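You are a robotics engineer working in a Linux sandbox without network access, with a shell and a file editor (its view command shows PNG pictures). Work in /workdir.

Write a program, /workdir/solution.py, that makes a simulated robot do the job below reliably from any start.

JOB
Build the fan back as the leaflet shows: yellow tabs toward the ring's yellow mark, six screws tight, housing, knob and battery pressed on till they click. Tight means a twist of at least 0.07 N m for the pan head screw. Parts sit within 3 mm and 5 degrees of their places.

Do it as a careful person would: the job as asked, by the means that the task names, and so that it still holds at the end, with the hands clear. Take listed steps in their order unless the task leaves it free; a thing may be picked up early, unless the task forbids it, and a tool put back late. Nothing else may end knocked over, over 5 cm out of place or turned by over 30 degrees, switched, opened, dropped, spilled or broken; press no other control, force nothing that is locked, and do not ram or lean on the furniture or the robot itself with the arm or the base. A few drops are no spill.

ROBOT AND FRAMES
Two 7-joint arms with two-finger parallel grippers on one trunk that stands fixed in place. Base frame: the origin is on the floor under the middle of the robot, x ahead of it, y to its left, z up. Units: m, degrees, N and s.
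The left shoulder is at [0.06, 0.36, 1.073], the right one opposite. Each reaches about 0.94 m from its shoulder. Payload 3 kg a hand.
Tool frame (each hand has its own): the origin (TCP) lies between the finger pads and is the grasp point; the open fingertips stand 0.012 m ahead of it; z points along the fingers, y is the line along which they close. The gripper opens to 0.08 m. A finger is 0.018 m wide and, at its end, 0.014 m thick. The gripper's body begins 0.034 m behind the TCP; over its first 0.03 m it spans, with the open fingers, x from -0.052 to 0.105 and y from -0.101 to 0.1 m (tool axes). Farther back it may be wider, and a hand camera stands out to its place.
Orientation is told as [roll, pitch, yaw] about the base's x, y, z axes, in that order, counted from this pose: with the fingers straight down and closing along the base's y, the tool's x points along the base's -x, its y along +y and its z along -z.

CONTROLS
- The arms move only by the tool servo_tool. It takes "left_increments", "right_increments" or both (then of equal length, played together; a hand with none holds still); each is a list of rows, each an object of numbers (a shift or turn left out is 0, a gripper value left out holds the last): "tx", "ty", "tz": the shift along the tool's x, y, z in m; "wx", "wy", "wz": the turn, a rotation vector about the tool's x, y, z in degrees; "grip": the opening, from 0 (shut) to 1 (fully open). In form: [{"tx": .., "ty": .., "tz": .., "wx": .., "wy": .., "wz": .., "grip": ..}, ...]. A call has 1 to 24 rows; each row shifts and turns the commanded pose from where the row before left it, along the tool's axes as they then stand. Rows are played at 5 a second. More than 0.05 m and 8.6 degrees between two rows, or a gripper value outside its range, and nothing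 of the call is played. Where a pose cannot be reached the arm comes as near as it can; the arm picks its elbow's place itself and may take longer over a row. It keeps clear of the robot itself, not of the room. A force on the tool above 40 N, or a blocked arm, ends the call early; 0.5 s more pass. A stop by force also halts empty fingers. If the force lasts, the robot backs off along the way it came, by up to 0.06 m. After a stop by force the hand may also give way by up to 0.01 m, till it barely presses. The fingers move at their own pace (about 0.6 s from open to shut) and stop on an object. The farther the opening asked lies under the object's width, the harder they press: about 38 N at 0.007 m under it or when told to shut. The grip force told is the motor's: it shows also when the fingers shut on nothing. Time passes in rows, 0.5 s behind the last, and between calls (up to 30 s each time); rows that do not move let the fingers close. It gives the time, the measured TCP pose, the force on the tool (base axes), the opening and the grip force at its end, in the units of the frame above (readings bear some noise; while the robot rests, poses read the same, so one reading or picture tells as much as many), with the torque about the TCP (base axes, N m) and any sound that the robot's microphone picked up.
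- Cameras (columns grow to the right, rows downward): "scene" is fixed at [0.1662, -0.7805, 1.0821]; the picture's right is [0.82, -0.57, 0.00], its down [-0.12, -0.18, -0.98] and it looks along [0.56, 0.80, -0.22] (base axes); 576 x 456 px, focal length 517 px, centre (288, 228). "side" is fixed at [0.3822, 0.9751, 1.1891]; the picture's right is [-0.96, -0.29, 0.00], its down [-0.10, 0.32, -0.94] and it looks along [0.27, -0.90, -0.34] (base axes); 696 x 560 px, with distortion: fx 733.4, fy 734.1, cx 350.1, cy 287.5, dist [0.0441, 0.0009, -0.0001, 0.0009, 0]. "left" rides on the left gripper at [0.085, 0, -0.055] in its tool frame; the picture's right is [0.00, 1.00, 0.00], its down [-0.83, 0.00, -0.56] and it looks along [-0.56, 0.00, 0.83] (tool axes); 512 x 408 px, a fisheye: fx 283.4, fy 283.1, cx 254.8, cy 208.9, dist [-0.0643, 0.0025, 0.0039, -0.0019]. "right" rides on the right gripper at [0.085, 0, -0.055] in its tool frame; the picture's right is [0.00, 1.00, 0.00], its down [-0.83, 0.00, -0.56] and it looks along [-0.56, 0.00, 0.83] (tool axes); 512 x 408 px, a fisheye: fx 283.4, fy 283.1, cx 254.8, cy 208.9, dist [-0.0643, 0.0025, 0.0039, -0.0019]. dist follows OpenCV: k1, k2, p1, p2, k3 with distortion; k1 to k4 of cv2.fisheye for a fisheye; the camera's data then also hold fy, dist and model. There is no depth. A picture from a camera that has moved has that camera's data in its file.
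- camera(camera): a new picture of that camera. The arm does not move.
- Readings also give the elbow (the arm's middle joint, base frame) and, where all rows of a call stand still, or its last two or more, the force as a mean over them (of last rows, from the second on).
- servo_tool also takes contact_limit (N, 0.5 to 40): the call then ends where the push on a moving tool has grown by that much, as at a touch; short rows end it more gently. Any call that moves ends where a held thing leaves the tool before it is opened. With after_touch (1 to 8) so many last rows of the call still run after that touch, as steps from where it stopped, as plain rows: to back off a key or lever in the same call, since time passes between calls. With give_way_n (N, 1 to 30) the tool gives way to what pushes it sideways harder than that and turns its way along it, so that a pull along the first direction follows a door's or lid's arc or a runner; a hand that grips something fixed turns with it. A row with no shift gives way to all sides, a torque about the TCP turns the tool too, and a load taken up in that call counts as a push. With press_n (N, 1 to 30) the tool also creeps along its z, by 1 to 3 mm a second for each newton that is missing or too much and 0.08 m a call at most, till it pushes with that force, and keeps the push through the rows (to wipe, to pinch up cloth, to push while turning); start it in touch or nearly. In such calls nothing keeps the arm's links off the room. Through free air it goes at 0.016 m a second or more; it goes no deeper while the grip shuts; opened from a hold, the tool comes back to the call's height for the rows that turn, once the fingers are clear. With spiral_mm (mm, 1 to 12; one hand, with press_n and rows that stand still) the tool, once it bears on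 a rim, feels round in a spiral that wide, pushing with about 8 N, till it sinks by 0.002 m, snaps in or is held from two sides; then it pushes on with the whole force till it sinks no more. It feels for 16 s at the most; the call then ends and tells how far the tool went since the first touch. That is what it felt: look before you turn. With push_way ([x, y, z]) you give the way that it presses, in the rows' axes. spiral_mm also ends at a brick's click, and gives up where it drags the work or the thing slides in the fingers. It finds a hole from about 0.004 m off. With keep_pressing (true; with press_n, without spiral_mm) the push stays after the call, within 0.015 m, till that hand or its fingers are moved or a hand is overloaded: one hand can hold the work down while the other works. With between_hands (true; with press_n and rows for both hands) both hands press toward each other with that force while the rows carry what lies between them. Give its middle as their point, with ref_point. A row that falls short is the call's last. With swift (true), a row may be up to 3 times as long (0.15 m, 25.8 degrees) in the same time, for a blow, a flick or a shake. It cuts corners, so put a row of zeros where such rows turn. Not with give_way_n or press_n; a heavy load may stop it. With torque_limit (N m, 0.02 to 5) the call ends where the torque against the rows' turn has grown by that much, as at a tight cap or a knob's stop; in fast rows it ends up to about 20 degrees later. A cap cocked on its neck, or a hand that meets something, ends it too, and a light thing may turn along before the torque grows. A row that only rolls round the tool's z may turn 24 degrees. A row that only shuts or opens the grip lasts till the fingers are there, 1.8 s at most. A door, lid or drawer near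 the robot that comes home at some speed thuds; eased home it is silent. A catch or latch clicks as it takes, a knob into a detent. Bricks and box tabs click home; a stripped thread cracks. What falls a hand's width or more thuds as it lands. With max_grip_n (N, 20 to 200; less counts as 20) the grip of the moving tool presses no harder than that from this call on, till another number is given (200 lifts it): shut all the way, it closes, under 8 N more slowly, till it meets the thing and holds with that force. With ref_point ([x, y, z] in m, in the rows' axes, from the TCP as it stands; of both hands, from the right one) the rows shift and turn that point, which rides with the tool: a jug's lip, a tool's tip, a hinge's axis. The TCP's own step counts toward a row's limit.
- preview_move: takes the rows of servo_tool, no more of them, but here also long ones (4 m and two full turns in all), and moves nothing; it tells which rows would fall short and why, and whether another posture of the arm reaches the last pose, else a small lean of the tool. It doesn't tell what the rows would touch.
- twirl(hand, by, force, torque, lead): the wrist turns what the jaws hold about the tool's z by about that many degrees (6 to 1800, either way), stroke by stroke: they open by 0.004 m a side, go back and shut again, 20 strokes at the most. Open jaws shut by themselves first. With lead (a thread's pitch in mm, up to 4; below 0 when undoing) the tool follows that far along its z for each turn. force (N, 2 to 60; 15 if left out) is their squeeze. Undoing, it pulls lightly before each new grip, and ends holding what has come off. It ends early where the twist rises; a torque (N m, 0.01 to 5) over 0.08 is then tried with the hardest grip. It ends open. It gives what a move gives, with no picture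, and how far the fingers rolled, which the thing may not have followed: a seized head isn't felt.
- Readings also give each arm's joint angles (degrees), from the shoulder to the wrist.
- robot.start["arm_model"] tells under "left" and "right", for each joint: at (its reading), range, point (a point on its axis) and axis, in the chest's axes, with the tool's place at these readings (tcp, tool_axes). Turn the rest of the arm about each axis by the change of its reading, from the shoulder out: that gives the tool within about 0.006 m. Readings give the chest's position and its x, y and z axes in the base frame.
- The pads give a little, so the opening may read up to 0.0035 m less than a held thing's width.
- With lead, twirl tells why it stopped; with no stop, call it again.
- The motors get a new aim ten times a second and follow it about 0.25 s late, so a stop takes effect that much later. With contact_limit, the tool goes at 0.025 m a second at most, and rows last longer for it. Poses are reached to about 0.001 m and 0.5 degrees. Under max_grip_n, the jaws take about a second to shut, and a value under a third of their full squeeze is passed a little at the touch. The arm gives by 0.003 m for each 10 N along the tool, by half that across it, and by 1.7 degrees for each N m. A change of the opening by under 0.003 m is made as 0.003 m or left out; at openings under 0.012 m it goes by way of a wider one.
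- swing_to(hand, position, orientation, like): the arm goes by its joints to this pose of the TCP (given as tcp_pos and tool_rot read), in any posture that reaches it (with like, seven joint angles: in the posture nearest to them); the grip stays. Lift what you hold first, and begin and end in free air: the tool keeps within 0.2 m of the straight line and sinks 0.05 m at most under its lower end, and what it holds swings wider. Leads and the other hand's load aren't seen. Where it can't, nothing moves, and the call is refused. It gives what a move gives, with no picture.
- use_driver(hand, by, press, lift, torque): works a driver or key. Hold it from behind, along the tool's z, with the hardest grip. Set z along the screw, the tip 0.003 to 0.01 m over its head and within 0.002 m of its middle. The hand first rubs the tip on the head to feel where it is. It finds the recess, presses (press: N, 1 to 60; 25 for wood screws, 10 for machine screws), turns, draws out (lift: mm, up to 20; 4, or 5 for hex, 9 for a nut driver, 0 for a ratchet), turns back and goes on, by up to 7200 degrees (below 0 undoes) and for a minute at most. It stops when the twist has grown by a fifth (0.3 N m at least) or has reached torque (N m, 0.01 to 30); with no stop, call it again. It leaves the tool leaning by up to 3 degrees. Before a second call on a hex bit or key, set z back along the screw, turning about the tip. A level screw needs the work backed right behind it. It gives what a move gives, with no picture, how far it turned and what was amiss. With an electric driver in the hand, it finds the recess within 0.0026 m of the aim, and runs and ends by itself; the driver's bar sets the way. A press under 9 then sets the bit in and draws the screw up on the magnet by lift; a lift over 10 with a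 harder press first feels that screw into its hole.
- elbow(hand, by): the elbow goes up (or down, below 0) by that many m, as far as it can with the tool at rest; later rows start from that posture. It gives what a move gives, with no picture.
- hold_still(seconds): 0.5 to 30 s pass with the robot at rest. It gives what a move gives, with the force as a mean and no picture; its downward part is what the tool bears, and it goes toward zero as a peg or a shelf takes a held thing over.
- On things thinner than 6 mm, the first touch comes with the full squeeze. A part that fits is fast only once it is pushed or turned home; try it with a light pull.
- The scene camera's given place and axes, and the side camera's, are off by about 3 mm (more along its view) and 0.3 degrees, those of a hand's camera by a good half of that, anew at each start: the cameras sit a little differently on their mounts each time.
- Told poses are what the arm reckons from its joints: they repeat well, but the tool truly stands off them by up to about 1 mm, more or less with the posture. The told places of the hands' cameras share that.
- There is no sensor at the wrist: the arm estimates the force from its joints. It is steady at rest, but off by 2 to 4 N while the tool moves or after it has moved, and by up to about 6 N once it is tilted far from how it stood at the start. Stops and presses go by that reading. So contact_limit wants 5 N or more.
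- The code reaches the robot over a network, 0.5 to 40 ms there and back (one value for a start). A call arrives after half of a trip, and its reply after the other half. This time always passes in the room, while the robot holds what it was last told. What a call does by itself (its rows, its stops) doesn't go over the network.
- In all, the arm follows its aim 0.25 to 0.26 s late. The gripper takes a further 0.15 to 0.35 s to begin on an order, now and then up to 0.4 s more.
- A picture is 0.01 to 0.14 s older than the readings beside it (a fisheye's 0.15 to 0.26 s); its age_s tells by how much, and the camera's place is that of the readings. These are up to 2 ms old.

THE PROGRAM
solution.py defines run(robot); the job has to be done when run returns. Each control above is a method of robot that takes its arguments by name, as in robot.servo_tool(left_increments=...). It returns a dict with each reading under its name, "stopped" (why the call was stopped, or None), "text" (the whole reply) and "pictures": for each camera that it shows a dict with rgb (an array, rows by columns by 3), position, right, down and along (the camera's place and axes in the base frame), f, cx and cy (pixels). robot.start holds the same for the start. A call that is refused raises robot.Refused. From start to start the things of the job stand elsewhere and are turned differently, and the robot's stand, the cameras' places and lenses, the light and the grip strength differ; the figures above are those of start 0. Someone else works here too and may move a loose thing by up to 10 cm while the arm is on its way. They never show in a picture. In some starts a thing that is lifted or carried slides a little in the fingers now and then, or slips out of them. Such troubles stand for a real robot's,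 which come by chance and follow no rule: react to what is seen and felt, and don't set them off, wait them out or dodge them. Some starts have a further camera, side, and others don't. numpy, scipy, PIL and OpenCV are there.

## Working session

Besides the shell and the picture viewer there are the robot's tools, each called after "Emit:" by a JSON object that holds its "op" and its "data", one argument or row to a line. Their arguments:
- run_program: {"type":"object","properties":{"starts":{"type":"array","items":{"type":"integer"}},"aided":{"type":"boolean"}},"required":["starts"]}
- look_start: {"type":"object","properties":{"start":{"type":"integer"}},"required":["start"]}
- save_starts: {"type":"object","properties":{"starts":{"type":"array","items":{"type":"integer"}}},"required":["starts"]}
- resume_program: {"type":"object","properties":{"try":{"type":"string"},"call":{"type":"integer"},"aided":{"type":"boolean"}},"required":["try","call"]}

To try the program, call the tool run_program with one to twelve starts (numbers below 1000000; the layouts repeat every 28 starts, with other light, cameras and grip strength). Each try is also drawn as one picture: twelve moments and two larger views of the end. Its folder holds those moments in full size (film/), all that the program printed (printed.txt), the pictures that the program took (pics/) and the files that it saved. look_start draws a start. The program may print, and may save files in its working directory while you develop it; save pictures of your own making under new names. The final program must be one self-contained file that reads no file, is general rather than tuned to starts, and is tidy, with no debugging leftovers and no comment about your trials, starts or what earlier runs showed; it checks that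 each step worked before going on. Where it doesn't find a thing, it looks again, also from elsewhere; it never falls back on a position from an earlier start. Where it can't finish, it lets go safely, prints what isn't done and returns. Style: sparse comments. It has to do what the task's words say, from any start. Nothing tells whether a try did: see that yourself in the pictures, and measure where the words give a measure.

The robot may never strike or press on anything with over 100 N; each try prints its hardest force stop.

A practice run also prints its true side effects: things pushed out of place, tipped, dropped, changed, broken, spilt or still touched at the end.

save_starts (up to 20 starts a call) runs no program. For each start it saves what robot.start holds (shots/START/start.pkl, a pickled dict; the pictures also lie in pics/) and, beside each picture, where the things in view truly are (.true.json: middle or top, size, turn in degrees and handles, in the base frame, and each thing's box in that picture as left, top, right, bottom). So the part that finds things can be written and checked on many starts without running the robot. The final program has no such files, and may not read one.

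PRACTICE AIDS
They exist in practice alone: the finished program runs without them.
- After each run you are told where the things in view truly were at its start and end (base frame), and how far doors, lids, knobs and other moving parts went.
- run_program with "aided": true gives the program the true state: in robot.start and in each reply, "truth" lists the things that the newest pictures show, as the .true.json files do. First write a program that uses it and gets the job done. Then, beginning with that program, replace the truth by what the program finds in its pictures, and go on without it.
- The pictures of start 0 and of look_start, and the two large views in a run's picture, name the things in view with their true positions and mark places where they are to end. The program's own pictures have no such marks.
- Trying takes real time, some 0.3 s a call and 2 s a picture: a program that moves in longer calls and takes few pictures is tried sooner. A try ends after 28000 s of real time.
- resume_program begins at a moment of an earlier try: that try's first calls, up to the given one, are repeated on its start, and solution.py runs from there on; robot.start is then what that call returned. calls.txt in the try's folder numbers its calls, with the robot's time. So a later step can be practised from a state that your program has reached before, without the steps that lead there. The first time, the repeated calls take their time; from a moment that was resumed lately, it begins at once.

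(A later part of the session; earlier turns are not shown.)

Emit:
{"op": "run_program", "data": {
  "starts": [371,372,373,376,379,380,383,384,387,388,390,391],
  "aided": true
}}

```text
start 371: the program ran to its end; ended at 2002 s after 1448 calls; force stops 0; side effects: none; picture: runs/056_start371/film.png
truly, at the start (base frame, m): domed wire guard middle [0.781, 0.436, 0.787], turned 113.0 degrees; short carry handle middle [0.905, -0.11, 0.773], turned -105.0 degrees; pan head screw middle [0.606, -0.133, 0.754], turned -161.0 degrees; pan head screw middle [0.657, -0.244, 0.754], turned 77.0 degrees; pan head screw middle [0.651, -0.192, 0.754], turned -147.0 degrees; pan head screw middle [0.697, -0.13, 0.754], turned -110.0 degrees; pan head screw middle [0.614, 0.032, 0.753], turned -158.0 degrees; pan head screw middle [0.828, -0.314, 0.754], turned -95.0 degrees; control housing middle [0.737, -0.242, 0.766], turned 178.0 degrees; ribbed speed knob middle [0.642, -0.092, 0.758], turned 35.0 degrees; small battery middle [0.734, -0.343, 0.772], turned -119.0 degrees; rim ring middle [0.805, 0.1, 0.778], turned -90.0 degrees
truly, at the end (base frame, m): domed wire guard middle [0.807, 0.1, 0.822], turned -90.0 degrees; short carry handle middle [0.808, 0.18, 0.878], turned -90.0 degrees; pan head screw middle [0.715, 0.009, 0.788], turned 177.0 degrees; pan head screw middle [0.715, 0.192, 0.788], turned 158.0 degrees; pan head screw middle [0.899, 0.192, 0.788], turned -74.0 degrees; pan head screw middle [0.853, 0.17, 0.853], turned 136.0 degrees; pan head screw middle [0.899, 0.008, 0.788], turned -56.0 degrees; pan head screw middle [0.761, 0.17, 0.853], turned 103.0 degrees; control housing middle [0.807, 0.087, 0.86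], turned -90.0 degrees; ribbed speed knob middle [0.807, 0.124, 0.876], turned -88.0 degrees; small battery middle [0.807, 0.066, 0.889], turned -90.0 degrees
truly, parts that move: way bar (green end pushed in: it drives in; red: o slides from -5 (shut) to 5 (open) mm: 5 at the start, 5 to 5 on the way, 5 at the end; electric cross screwdriver shaft turns from 0 (shut) to 360 (open) degrees: -0 at the start, -15283.3 to -0 on the way, -15283.3 at the end
stand_screw_ahead: the screw is not where it should be

start 372: the program ran to its end; ended at 1406 s after 1006 calls; force stops 0; side effects: none; picture: runs/056_start372/film.png
truly, at the start (base frame, m): domed wire guard middle [0.468, 0.426, 0.787], turned 30.0 degrees; short carry handle middle [0.537, -0.15, 0.773], turned -95.0 degrees; pan head screw middle [0.335, -0.185, 0.754], turned 144.0 degrees; pan head screw middle [0.33, -0.309, 0.754], turned 111.0 degrees; pan head screw middle [0.355, -0.242, 0.754], turned -63.0 degrees; pan head screw middle [0.305, -0.347, 0.754], turned -70.0 degrees; pan head screw middle [0.639, -0.206, 0.754], turned -153.0 degrees; pan head screw middle [0.305, -0.418, 0.754], turned 75.0 degrees; control housing middle [0.474, -0.326, 0.766], turned -83.0 degrees; ribbed speed knob middle [0.273, -0.146, 0.758], turned 27.0 degrees; small battery middle [0.389, -0.326, 0.772], turned -90.0 degrees; electric cross screwdriver middle [0.579, -0.283, 0.909], turned -90.0 degrees; cross screwdriver middle [0.58, -0.366, 0.851], turned -90.0 degrees; way bar (green end pushed in: it drives in; red: o middle [0.574, -0.283, 0.858], slid to 0.005 (shut -0.005, open 0.005); electric cross screwdriver shaft middle [0.58, -0.283, 0.805], turned to -0.0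 degrees (shut 0.0, open 360.0); rim ring middle [0.455, 0.05, 0.778], turned -90.0 degrees
truly, at the end (base frame, m): domed wire guard middle [0.456, 0.05, 0.822], turned -90.0 degrees; short carry handle middle [0.457, 0.131, 0.878], turned -90.0 degrees; pan head screw middle [0.502, 0.12, 0.853], turned 146.0 degrees; pan head screw middle [0.548, 0.142, 0.788], turned -31.0 degrees; pan head screw middle [0.364, 0.142, 0.788], turned 178.0 degrees; pan head screw middle [0.548, -0.042, 0.788], turned -149.0 degrees; pan head screw middle [0.364, -0.042, 0.788], turned 158.0 degrees; pan head screw middle [0.41, 0.12, 0.853], turned 88.0 degrees; control housing middle [0.456, 0.037, 0.86], turned -90.0 degrees; ribbed speed knob middle [0.456, 0.074, 0.876], turned -56.0 degrees; small battery middle [0.456, 0.016, 0.889], turned -90.0 degrees; cross screwdriver middle [0.58, -0.366, 0.851], turned -90.0 degrees
truly, parts that move: way bar (green end pushed in: it drives in; red: o slides from -5 (shut) to 5 (open) mm: 5 at the start, 5 to 5 on the way, 5 at the end; electric cross screwdriver shaft turns from 0 (shut) to 360 (open) degrees: -0 at the start, -14992 to -0 on the way, -14992 at the end

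start 373: the program ran to its end; ended at 2236 s after 1512 calls; force stops 0; side effects: none; picture: runs/056_start373/film.png
truly, at the start (base frame, m): domed wire guard middle [0.701, 0.322, 0.787], turned -114.0 degrees; short carry handle middle [0.901, -0.204, 0.773], turned -93.0 degrees; pan head screw middle [0.804, -0.231, 0.754], turned 95.0 degrees; pan head screw middle [0.598, -0.163, 0.753], turned -111.0 degrees; pan head screw middle [0.888, -0.107, 0.754], turned -173.0 degrees; pan head screw middle [0.565, -0.201, 0.754], turned 66.0 degrees; control housing middle [0.693, -0.424, 0.766], turned 99.0 degrees; ribbed speed knob middle [0.549, -0.274, 0.758], turned 90.0 degrees; small battery middle [0.583, -0.434, 0.772], turned -109.0 degrees; rim ring middle [0.705, 0.0, 0.778], turned -90.0 degrees; electric cross screwdriver middle [0.829, -0.333, 0.909], turned -90.0 degrees; way bar (green end pushed in: it drives in; red: o middle [0.824, -0.333, 0.858], slid to 0.005 (shut -0.005, open 0.005); cross screwdriver middle [0.83, -0.416, 0.851], turned -90.0 degrees; electric cross screwdriver shaft middle [0.83, -0.333, 0.805], turned to -0.0 degrees (shut 0.0, open 360.0)
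truly, at the end (base frame, m): domed wire guard middle [0.704, -0.001, 0.822], turned 43.0 degrees; short carry handle middle [0.956, -0.271, 0.768], turned 103.0 degrees; pan head screw middle [0.69, -0.205, 0.771], turned 85.0 degrees; pan head screw middle [0.7, -0.131, 0.788], turned 21.0 degrees; pan head screw middle [0.834, -0.005, 0.788], turned 60.0 degrees; pan head screw middle [0.66, -0.205, 0.771], turned -74.0 degrees; control housing middle [0.693, -0.424, 0.766], turned 99.0 degrees; ribbed speed knob middle [0.549, -0.274, 0.758], turned 90.0 degrees; small battery middle [0.583, -0.434, 0.772], turned -109.0 degrees; electric cross screwdriver middle [0.828, -0.332, 0.909], turned -90.0 degrees; way bar (green end pushed in: it drives in; red: o middle [0.824, -0.332, 0.858], slid to 0.005 (shut -0.005, open 0.005); electric cross screwdriver shaft middle [0.83, -0.332, 0.805], turned to -10162.8 degrees (shut 0.0, open 360.0); cross screwdriver middle [0.83, -0.416, 0.851], turned -90.0 degrees; leaflet middle [1.018, 0.06, 0.883], turned -88.0 degrees; rim ring middle [0.704, -0.001, 0.778], turned 43.0 degrees
truly, parts that move: way bar (green end pushed in: it drives in; red: o slides from -5 (shut) to 5 (open) mm: 5 at the start, 5 to 5 on the way, 5 at the end; electric cross screwdriver shaft turns from 0 (shut) to 360 (open) degrees: -0 at the start, -10162.8 to -0 on the way, -10162.8 at the end
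stand_screw_ahead: stopped in row 2 (right hand): the held thing left the tool; the commanded pose is now the measured one
stand_screw_ahead: stopped (right hand): the held thing left the tool; the commanded pose is now the measured one
stand_screw_ahead: stopped in row 5 (left hand): the held thing left the tool; the commanded pose is now the measured one
stand_screw_ahead: stopped in row 4 (right hand): the held thing left the tool; the commanded pose is now the measured one
mount: no grasp suits the handle
mount: no grasp suits the handle
mount: no grasp suits the handle

start 376: the program ran to its end; ended at 2084 s after 1434 calls; force stops 0; side effects: none; picture: runs/056_start376/film.png
truly, at the start (base frame, m): domed wire guard middle [0.794, 0.41, 0.787], turned 3.0 degrees; short carry handle middle [0.633, -0.418, 0.773], turned 139.0 degrees; pan head screw middle [0.565, -0.161, 0.754], turned 175.0 degrees; pan head screw middle [0.896, -0.177, 0.754], turned 57.0 degrees; pan head screw middle [0.615, -0.155, 0.754], turned -38.0 degrees; pan head screw middle [0.742, -0.315, 0.754], turned 123.0 degrees; control housing middle [0.775, -0.435, 0.766], turned 98.0 degrees; ribbed speed knob middle [0.66, -0.159, 0.758], turned 125.0 degrees; small battery middle [0.617, -0.27, 0.772], turned -115.0 degrees; electric cross screwdriver middle [0.879, -0.283, 0.909], turned -90.0 degrees; way bar (green end pushed in: it drives in; red: o middle [0.874, -0.283, 0.858], slid to 0.005 (shut -0.005, open 0.005); cross screwdriver middle [0.88, -0.366, 0.851], turned -90.0 degrees; rim ring middle [0.755, 0.05, 0.778], turned -90.0 degrees; electric cross screwdriver shaft middle [0.88, -0.283, 0.805], turned to -0.0 degrees (shut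 0.0, open 360.0)
truly, at the end (base frame, m): domed wire guard middle [0.755, 0.05, 0.822], turned -90.0 degrees; short carry handle middle [0.756, 0.131, 0.878], turned -90.0 degrees; pan head screw middle [0.709, 0.12, 0.853], turned 53.0 degrees; pan head screw middle [0.847, -0.043, 0.788], turned 51.0 degrees; pan head screw middle [0.663, 0.141, 0.788], turned -139.0 degrees; pan head screw middle [0.801, 0.119, 0.853], turned -165.0 degrees; pan head screw middle [0.663, -0.043, 0.788], turned -45.0 degrees; control housing middle [0.755, 0.037, 0.86], turned -90.0 degrees; ribbed speed knob middle [0.755, 0.074, 0.876], turned 176.0 degrees; small battery middle [0.755, 0.016, 0.889], turned -90.0 degrees
truly, parts that move: way bar (green end pushed in: it drives in; red: o slides from -5 (shut) to 5 (open) mm: 5 at the start, 5 to 5 on the way, 5 at the end; electric cross screwdriver shaft turns from 0 (shut) to 360 (open) degrees: -0 at the start, -15222.6 to -0 on the way, -15222.6 at the end
stand_screw_ahead: the hand met something on its way down
stand_screw_ahead: stopped (right hand): the held thing left the tool; the commanded pose is now the measured one
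stand_screw_ahead: the grasp on the screw failed
stand_screw_ahead: stopped in row 7 (right hand): the held thing left the tool; the commanded pose is now the measured one

start 379: the program ran to its end; ended at 1545 s after 1153 calls; force stops 0; side effects: none; picture: runs/056_start379/film.png
truly, at the start (base frame, m): domed wire guard middle [0.602, 0.585, 0.787], turned 15.0 degrees; short carry handle middle [0.654, -0.014, 0.773], turned 163.0 degrees; pan head screw middle [0.613, -0.306, 0.754], turned -154.0 degrees; pan head screw middle [0.794, 0.032, 0.754], turned 163.0 degrees; pan head screw middle [0.439, -0.227, 0.754], turned -53.0 degrees; pan head screw middle [0.518, -0.207, 0.754], turned -20.0 degrees; pan head screw middle [0.722, 0.008, 0.754], turned -18.0 degrees; pan head screw middle [0.594, -0.274, 0.754], turned 34.0 degrees; control housing middle [0.608, -0.179, 0.766], turned -89.0 degrees; ribbed speed knob middle [0.505, 0.01, 0.758], turned 78.0 degrees; small battery middle [0.483, -0.09, 0.772], turned -46.0 degrees; electric cross screwdriver middle [0.729, -0.133, 0.909], turned -90.0 degrees; cross screwdriver middle [0.73, -0.216, 0.851], turned -90.0 degrees; rim ring middle [0.605, 0.2, 0.778], turned -90.0 degrees; way bar (green end pushed in: it drives in; red: o middle [0.724, -0.133, 0.858], slid to 0.005 (shut -0.005, open 0.005); leaflet middle [0.954, 0.273, 0.883], turned -92.0 degrees
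truly, at the end (base frame, m): domed wire guard middle [0.603, 0.2, 0.822], turned -90.0 degrees; short carry handle middle [0.603, 0.281, 0.878], turned -90.0 degrees; pan head screw middle [0.649, 0.27, 0.853], turned -114.0 degrees; pan head screw middle [0.557, 0.27, 0.853], turned 34.0 degrees; pan head screw middle [0.511, 0.293, 0.788], turned 135.0 degrees; pan head screw middle [0.695, 0.292, 0.788], turned 107.0 degrees; control housing middle [0.603, 0.187, 0.86], turned -90.0 degrees; ribbed speed knob middle [0.603, 0.224, 0.876], turned 107.0 degrees; small battery middle [0.603, 0.166, 0.889], turned -90.0 degrees
truly, parts that move: way bar (green end pushed in: it drives in; red: o slides from -5 (shut) to 5 (open) mm: 5 at the start, 5 to 5 on the way, 5 at the end; electric cross screwdriver shaft turns from 0 (shut) to 360 (open) degrees: -0 at the start, -15061.1 to -0 on the way, -15061.1 at the end
stand_screw_ahead: the grasp on the screw failed

start 380: the program ran to its end; ended at 1768 s after 1264 calls; force stops 0; side effects: none; picture: runs/056_start380/film.png
truly, at the start (base frame, m): domed wire guard middle [0.742, 0.452, 0.787], turned -91.0 degrees; short carry handle middle [0.928, -0.113, 0.773], turned 83.0 degrees; pan head screw middle [0.539, -0.278, 0.754], turned 52.0 degrees; pan head screw middle [0.527, -0.181, 0.754], turned -68.0 degrees; pan head screw middle [0.52, -0.32, 0.753], turned -143.0 degrees; pan head screw middle [0.701, -0.211, 0.754], turned 36.0 degrees; pan head screw middle [0.739, -0.121, 0.754], turned 30.0 degrees; pan head screw middle [0.617, -0.242, 0.753], turned -139.0 degrees; control housing middle [0.67, -0.37, 0.766], turned -7.0 degrees; ribbed speed knob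 middle [0.771, -0.069, 0.758], turned -85.0 degrees; small battery middle [0.578, -0.103, 0.772], turned -137.0 degrees; electric cross screwdriver middle [0.829, -0.233, 0.909], turned -90.0 degrees; cross screwdriver middle [0.83, -0.316, 0.851], turned -90.0 degrees; rim ring middle [0.705, 0.1, 0.778], turned -90.0 degrees; way bar (green end pushed in: it drives in; red: o middle [0.824, -0.233, 0.858], slid to 0.005 (shut -0.005, open 0.005); electric cross screwdriver shaft middle [0.83, -0.233, 0.805], turned to -0.0 degrees (shut 0.0, open 360.0)
truly, at the end (base frame, m): domed wire guard middle [0.707, 0.099, 0.822], turned -90.0 degrees; short carry handle middle [0.707, 0.18, 0.878], turned -90.0 degrees; pan head screw middle [0.799, 0.191, 0.788], turned -130.0 degrees; pan head screw middle [0.615, 0.007, 0.788], turned 79.0 degrees; pan head screw middle [0.753, 0.169, 0.853], turned -25.0 degrees; pan head screw middle [0.661, 0.169, 0.853], turned -5.0 degrees; pan head screw middle [0.799, 0.007, 0.788], turned 143.0 degrees; control housing middle [0.707, 0.086, 0.86], turned -91.0 degrees; ribbed speed knob middle [0.707, 0.123, 0.876], turned -89.0 degrees; small battery middle [0.706, 0.065, 0.889], turned -90.0 degrees
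truly, parts that move: way bar (green end pushed in: it drives in; red: o slides from -5 (shut) to 5 (open) mm: 5 at the start, 5 to 5 on the way, 5 at the end; electric cross screwdriver shaft turns from 0 (shut) to 360 (open) degrees: -0 at the start, -15282.6 to -0 on the way, -15282.6 at the end
stand_screw_ahead: the screw is not where it should be

start 383: the program ran to its end; ended at 2471 s after 1642 calls; force stops 0; side effects: none; picture: runs/056_start383/film.png
truly, at the start (base frame, m): domed wire guard middle [0.694, 0.422, 0.787], turned -127.0 degrees; short carry handle middle [0.791, -0.124, 0.773], turned -90.0 degrees; pan head screw middle [0.585, -0.272, 0.754], turned -163.0 degrees; pan head screw middle [0.617, -0.177, 0.754], turned -84.0 degrees; control housing middle [0.719, -0.263, 0.766], turned -84.0 degrees; ribbed speed knob middle [0.529, -0.226, 0.758], turned -112.0 degrees; small battery middle [0.598, -0.342, 0.772], turned -92.0 degrees; rim ring middle [0.705, 0.1, 0.778], turned -90.0 degrees; electric cross screwdriver middle [0.829, -0.233, 0.909], turned -90.0 degrees; cross screwdriver middle [0.83, -0.316, 0.851], turned -90.0 degrees; way bar (green end pushed in: it drives in; red: o middle [0.824, -0.233, 0.858], slid to 0.005 (shut -0.005, open 0.005)
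truly, at the end (base frame, m): domed wire guard middle [0.706, 0.099, 0.822], turned -90.0 degrees; short carry handle middle [0.707, 0.179, 0.878], turned -90.0 degrees; pan head screw middle [0.613, 0.191, 0.788], turned -107.0 degrees; pan head screw middle [0.66, 0.169, 0.853], turned -166.0 degrees; pan head screw middle [0.797, 0.191, 0.788], turned -173.0 degrees; pan head screw middle [0.752, 0.169, 0.853], turned -103.0 degrees; control housing middle [0.705, 0.086, 0.86], turned -90.0 degrees; ribbed speed knob middle [0.706, 0.123, 0.876], turned 161.0 degrees; small battery middle [0.705, 0.065, 0.889], turned -90.0 degrees
truly, parts that move: way bar (green end pushed in: it drives in; red: o slides from -5 (shut) to 5 (open) mm: 5 at the start, 5 to 5 on the way, 5 at the end; electric cross screwdriver shaft turns from 0 (shut) to 360 (open) degrees: -0 at the start, -15735.6 to -0 on the way, -15735.6 at the end
stand_screw_ahead: stopped in row 5 (right hand): the held thing left the tool; the commanded pose is now the measured one
seat_screw: stopped in row 10 (right hand): the held thing left the tool; the commanded pose is now the measured one

start 384: the program ran to its end; ended at 1568 s after 1073 calls; force stops 0; side effects: none; picture: runs/056_start384/film.png
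truly, at the start (base frame, m): domed wire guard middle [0.656, 0.285, 0.787], turned -129.0 degrees; short carry handle middle [0.737, -0.293, 0.773], turned -86.0 degrees; pan head screw middle [0.472, -0.428, 0.754], turned 122.0 degrees; pan head screw middle [0.804, -0.244, 0.754], turned 179.0 degrees; pan head screw middle [0.481, -0.254, 0.753], turned -63.0 degrees; pan head screw middle [0.498, -0.289, 0.754], turned 61.0 degrees; pan head screw middle [0.46, -0.197, 0.753], turned 123.0 degrees; pan head screw middle [0.829, -0.298, 0.754], turned 168.0 degrees; control housing middle [0.646, -0.512, 0.766], turned 63.0 degrees; ribbed speed knob middle [0.554, -0.271, 0.758], turned 95.0 degrees; small battery middle [0.541, -0.403, 0.772], turned 131.0 degrees; rim ring middle [0.655, -0.05, 0.778], turned -90.0 degrees; electric cross screwdriver middle [0.779, -0.383, 0.909], turned -90.0 degrees; cross screwdriver middle [0.78, -0.466, 0.851], turned -90.0 degrees; way bar (green end pushed in: it drives in; red: o middle [0.774, -0.383, 0.858], slid to 0.005 (shut -0.005, open 0.005); leaflet middle [0.972, -0.139, 0.883], turned -88.0 degrees
truly, at the end (base frame, m): domed wire guard middle [0.657, -0.05, 0.822], turned -90.0 degrees; short carry handle middle [0.658, 0.031, 0.878], turned -90.0 degrees; pan head screw middle [0.748, -0.143, 0.788], turned -110.0 degrees; pan head screw middle [0.611, 0.02, 0.853], turned -78.0 degrees; pan head screw middle [0.565, -0.143, 0.788], turned -57.0 degrees; pan head screw middle [0.565, 0.041, 0.788], turned 65.0 degrees; control housing middle [0.657, -0.063, 0.86], turned -90.0 degrees; ribbed speed knob middle [0.657, -0.026, 0.876], turned 158.0 degrees; small battery middle [0.657, -0.084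, 0.889], turned -91.0 degrees
truly, parts that move: way bar (green end pushed in: it drives in; red: o slides from -5 (shut) to 5 (open) mm: 5 at the start, 5 to 5 on the way, 5 at the end; electric cross screwdriver shaft turns from 0 (shut) to 360 (open) degrees: -0 at the start, -15087.8 to -0 on the way, -15087.8 at the end

start 387: the program ran to its end; ended at 1516 s after 1101 calls; force stops 0; side effects: none; picture: runs/056_start387/film.png
truly, at the start (base frame, m): domed wire guard middle [0.64, 0.508, 0.787], turned 26.0 degrees; short carry handle middle [0.677, -0.093, 0.773], turned -89.0 degrees; pan head screw middle [0.771, -0.122, 0.754], turned -17.0 degrees; pan head screw middle [0.559, -0.27, 0.754], turned -143.0 degrees; pan head screw middle [0.573, -0.305, 0.753], turned -107.0 degrees; pan head screw middle [0.727, -0.147, 0.754], turned 77.0 degrees; pan head screw middle [0.468, -0.114, 0.754], turned -116.0 degrees; pan head screw middle [0.496, -0.188, 0.753], turned -180.0 degrees; control housing middle [0.653, -0.373, 0.766], turned 75.0 degrees; ribbed speed knob middle [0.447, -0.233, 0.758], turned 52.0 degrees; small battery middle [0.636, -0.227, 0.772], turned -163.0 degrees; rim ring middle [0.605, 0.1, 0.778], turned -90.0 degrees; electric cross screwdriver middle [0.729, -0.233, 0.909], turned -90.0 degrees; cross screwdriver middle [0.73, -0.316, 0.851], turned -90.0 degrees; way bar (green end pushed in: it drives in; red: o middle [0.724, -0.233, 0.858], slid to 0.005 (shut -0.005, open 0.005); electric cross screwdriver shaft middle [0.73, -0.233, 0.805], turned to -0.0 degrees (shut 0.0, open 360.0)
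truly, at the end (base frame, m): domed wire guard middle [0.606, 0.099, 0.822], turned -90.0 degrees; short carry handle middle [0.607, 0.181, 0.878], turned -90.0 degrees; pan head screw middle [0.652, 0.169, 0.853], turned 7.0 degrees; pan head screw middle [0.698, 0.191, 0.788], turned 147.0 degrees; pan head screw middle [0.514, 0.191, 0.788], turned -178.0 degrees; pan head screw middle [0.698, 0.008, 0.788], turned 8.0 degrees; pan head screw middle [0.514, 0.007, 0.788], turned 65.0 degrees; pan head screw middle [0.56, 0.169, 0.853], turned 50.0 degrees; control housing middle [0.606, 0.086, 0.86], turned -90.0 degrees; ribbed speed knob middle [0.606, 0.123, 0.876], turned -52.0 degrees; small battery middle [0.606, 0.065, 0.889], turned -91.0 degrees
truly, parts that move: way bar (green end pushed in: it drives in; red: o slides from -5 (shut) to 5 (open) mm: 5 at the start, 5 to 5 on the way, 5 at the end; electric cross screwdriver shaft turns from 0 (shut) to 360 (open) degrees: -0 at the start, -15140.6 to -0 on the way, -15140.6 at the end
stand_screw_ahead: the screw is not where it should be

start 388: the program ran to its end; ended at 1543 s after 1144 calls; force stops 0; side effects: none; picture: runs/056_start388/film.png
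truly, at the start (base frame, m): domed wire guard middle [0.699, 0.237, 0.787], turned -5.0 degrees; short carry handle middle [0.806, -0.28, 0.773], turned 52.0 degrees; pan head screw middle [0.526, -0.349, 0.754], turned 108.0 degrees; pan head screw middle [0.468, -0.186, 0.754], turned -79.0 degrees; pan head screw middle [0.561, -0.269, 0.754], turned -141.0 degrees; pan head screw middle [0.605, -0.214, 0.754], turned 32.0 degrees; pan head screw middle [0.628, -0.375, 0.754], turned 11.0 degrees; pan head screw middle [0.713, -0.367, 0.754], turned -158.0 degrees; control housing middle [0.689, -0.512, 0.766], turned 128.0 degrees; ribbed speed knob middle [0.46, -0.343, 0.758], turned 128.0 degrees; small battery middle [0.57, -0.489, 0.772], turned -100.0 degrees; rim ring middle [0.655, -0.05, 0.778], turned -90.0 degrees; electric cross screwdriver middle [0.779, -0.383, 0.909], turned -90.0 degrees; cross screwdriver middle [0.78, -0.466, 0.851], turned -90.0 degrees; way bar (green end pushed in: it drives in; red: o middle [0.774, -0.383, 0.858], slid to 0.005 (shut -0.005, open 0.005)
truly, at the end (base frame, m): domed wire guard middle [0.654, -0.051, 0.822], turned -90.0 degrees; short carry handle middle [0.654, 0.031, 0.878], turned -90.0 degrees; pan head screw middle [0.746, -0.142, 0.788], turned 29.0 degrees; pan head screw middle [0.608, 0.019, 0.857], turned -34.0 degrees; pan head screw middle [0.562, -0.142, 0.788], turned -4.0 degrees; pan head screw middle [0.746, 0.042, 0.788], turned 174.0 degrees; control housing middle [0.689, -0.512, 0.766], turned 128.0 degrees; ribbed speed knob middle [0.46, -0.343, 0.758], turned 128.0 degrees; small battery middle [0.57, -0.489, 0.772], turned -100.0 degrees; cross screwdriver middle [0.78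, -0.466, 0.851], turned -90.0 degrees; electric cross screwdriver middle [0.782, -0.383, 0.909], turned -90.0 degrees; way bar (green end pushed in: it drives in; red: o middle [0.776, -0.383, 0.859], slid to 0.005 (shut -0.005, open 0.005); electric cross screwdriver shaft middle [0.78, -0.383, 0.805], turned to -10215.3 degrees (shut 0.0, open 360.0)
truly, parts that move: way bar (green end pushed in: it drives in; red: o slides from -5 (shut) to 5 (open) mm: 5 at the start, 5 to 5 on the way, 5 at the end; electric cross screwdriver shaft turns from 0 (shut) to 360 (open) degrees: -0 at the start, -10215.3 to -0 on the way, -10215.3 at the end
seat_screw: a screw is not to be seen
seat_screw: a screw is not to be seen
seat_screw: a screw is not to be seen

start 390: the program ran to its end; ended at 1338 s after 1001 calls; force stops 0; side effects: none; picture: runs/056_start390/film.png
truly, at the start (base frame, m): domed wire guard middle [0.642, 0.505, 0.787], turned -92.0 degrees; short carry handle middle [0.753, -0.121, 0.773], turned 103.0 degrees; pan head screw middle [0.59, -0.311, 0.754], turned -58.0 degrees; pan head screw middle [0.556, -0.126, 0.754], turned 97.0 degrees; pan head screw middle [0.522, -0.153, 0.754], turned 147.0 degrees; pan head screw middle [0.631, -0.334, 0.753], turned 114.0 degrees; pan head screw middle [0.457, -0.062, 0.754], turned -51.0 degrees; pan head screw middle [0.485, -0.113, 0.754], turned 7.0 degrees; control housing middle [0.694, -0.248, 0.766], turned -89.0 degrees; ribbed speed knob middle [0.599, -0.259, 0.758], turned 26.0 degrees; small battery middle [0.501, -0.25, 0.772], turned -88.0 degrees; electric cross screwdriver middle [0.779, -0.233, 0.909], turned -90.0 degrees; cross screwdriver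 middle [0.78, -0.316, 0.851], turned -90.0 degrees; way bar (green end pushed in: it drives in; red: o middle [0.774, -0.233, 0.858], slid to 0.005 (shut -0.005, open 0.005); rim ring middle [0.655, 0.1, 0.778], turned -90.0 degrees; electric cross screwdriver shaft middle [0.78, -0.233, 0.805], turned to -0.0 degrees (shut 0.0, open 360.0)
truly, at the end (base frame, m): domed wire guard middle [0.656, 0.101, 0.822], turned -90.0 degrees; short carry handle middle [0.657, 0.181, 0.878], turned -90.0 degrees; pan head screw middle [0.61, 0.171, 0.853], turned 5.0 degrees; pan head screw middle [0.748, 0.192, 0.788], turned -154.0 degrees; pan head screw middle [0.564, 0.192, 0.788], turned 108.0 degrees; pan head screw middle [0.748, 0.008, 0.788], turned -140.0 degrees; pan head screw middle [0.702, 0.171, 0.853], turned 120.0 degrees; pan head screw middle [0.564, 0.008, 0.788], turned -179.0 degrees; control housing middle [0.656, 0.088, 0.86], turned -90.0 degrees; ribbed speed knob middle [0.656, 0.125, 0.876], turned 109.0 degrees; small battery middle [0.656, 0.067, 0.889], turned -90.0 degrees
truly, parts that move: way bar (green end pushed in: it drives in; red: o slides from -5 (shut) to 5 (open) mm: 5 at the start, 5 to 5 on the way, 5 at the end; electric cross screwdriver shaft turns from 0 (shut) to 360 (open) degrees: -0 at the start, -15118.6 to -0 on the way, -15118.6 at the end

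start 391: the program ran to its end; ended at 1709 s after 1244 calls; force stops 0; side effects: none; picture: runs/056_start391/film.png
truly, at the start (base frame, m): domed wire guard middle [0.846, 0.448, 0.787], turned -72.0 degrees; short carry handle middle [0.636, -0.197, 0.773], turned 0.0 degrees; pan head screw middle [0.78, -0.149, 0.754], turned -106.0 degrees; pan head screw middle [0.586, -0.143, 0.754], turned -101.0 degrees; pan head screw middle [0.565, -0.252, 0.753], turned -151.0 degrees; pan head screw middle [0.704, -0.268, 0.754], turned -26.0 degrees; pan head screw middle [0.846, -0.132, 0.754], turned 85.0 degrees; pan head screw middle [0.804, -0.342, 0.754], turned -125.0 degrees; control housing middle [0.742, -0.434, 0.766], turned 95.0 degrees; ribbed speed knob middle [0.887, -0.172, 0.758], turned 111.0 degrees; small battery middle [0.601, -0.335, 0.772], turned -79.0 degrees; rim ring middle [0.755, 0.05, 0.778], turned -90.0 degrees; electric cross screwdriver middle [0.879, -0.283, 0.909], turned -90.0 degrees; cross screwdriver middle [0.88, -0.366, 0.851], turned -90.0 degrees; way bar (green end pushed in: it drives in; red: o middle [0.874, -0.283, 0.858], slid to 0.005 (shut -0.005, open 0.005); electric cross screwdriver shaft middle [0.88, -0.283, 0.805], turned to -0.0 degrees (shut 0.0, open 360.0)
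truly, at the end (base frame, m): domed wire guard middle [0.756, 0.05, 0.822], turned -90.0 degrees; short carry handle middle [0.757, 0.131, 0.878], turned -90.0 degrees; pan head screw middle [0.71, 0.12, 0.853], turned 69.0 degrees; pan head screw middle [0.802, 0.12, 0.853], turned -156.0 degrees; pan head screw middle [0.848, 0.142, 0.788], turned 67.0 degrees; pan head screw middle [0.664, -0.042, 0.788], turned -54.0 degrees; pan head screw middle [0.848, -0.042, 0.788], turned 94.0 degrees; control housing middle [0.756, 0.037, 0.86], turned -90.0 degrees; ribbed speed knob middle [0.756, 0.074, 0.876], turned -107.0 degrees; small battery middle [0.756, 0.016, 0.889], turned -91.0 degrees
truly, parts that move: way bar (green end pushed in: it drives in; red: o slides from -5 (shut) to 5 (open) mm: 5 at the start, 5 to 5 on the way, 5 at the end; electric cross screwdriver shaft turns from 0 (shut) to 360 (open) degrees: -0 at the start, -15203.6 to -0 on the way, -15203.6 at the end
```

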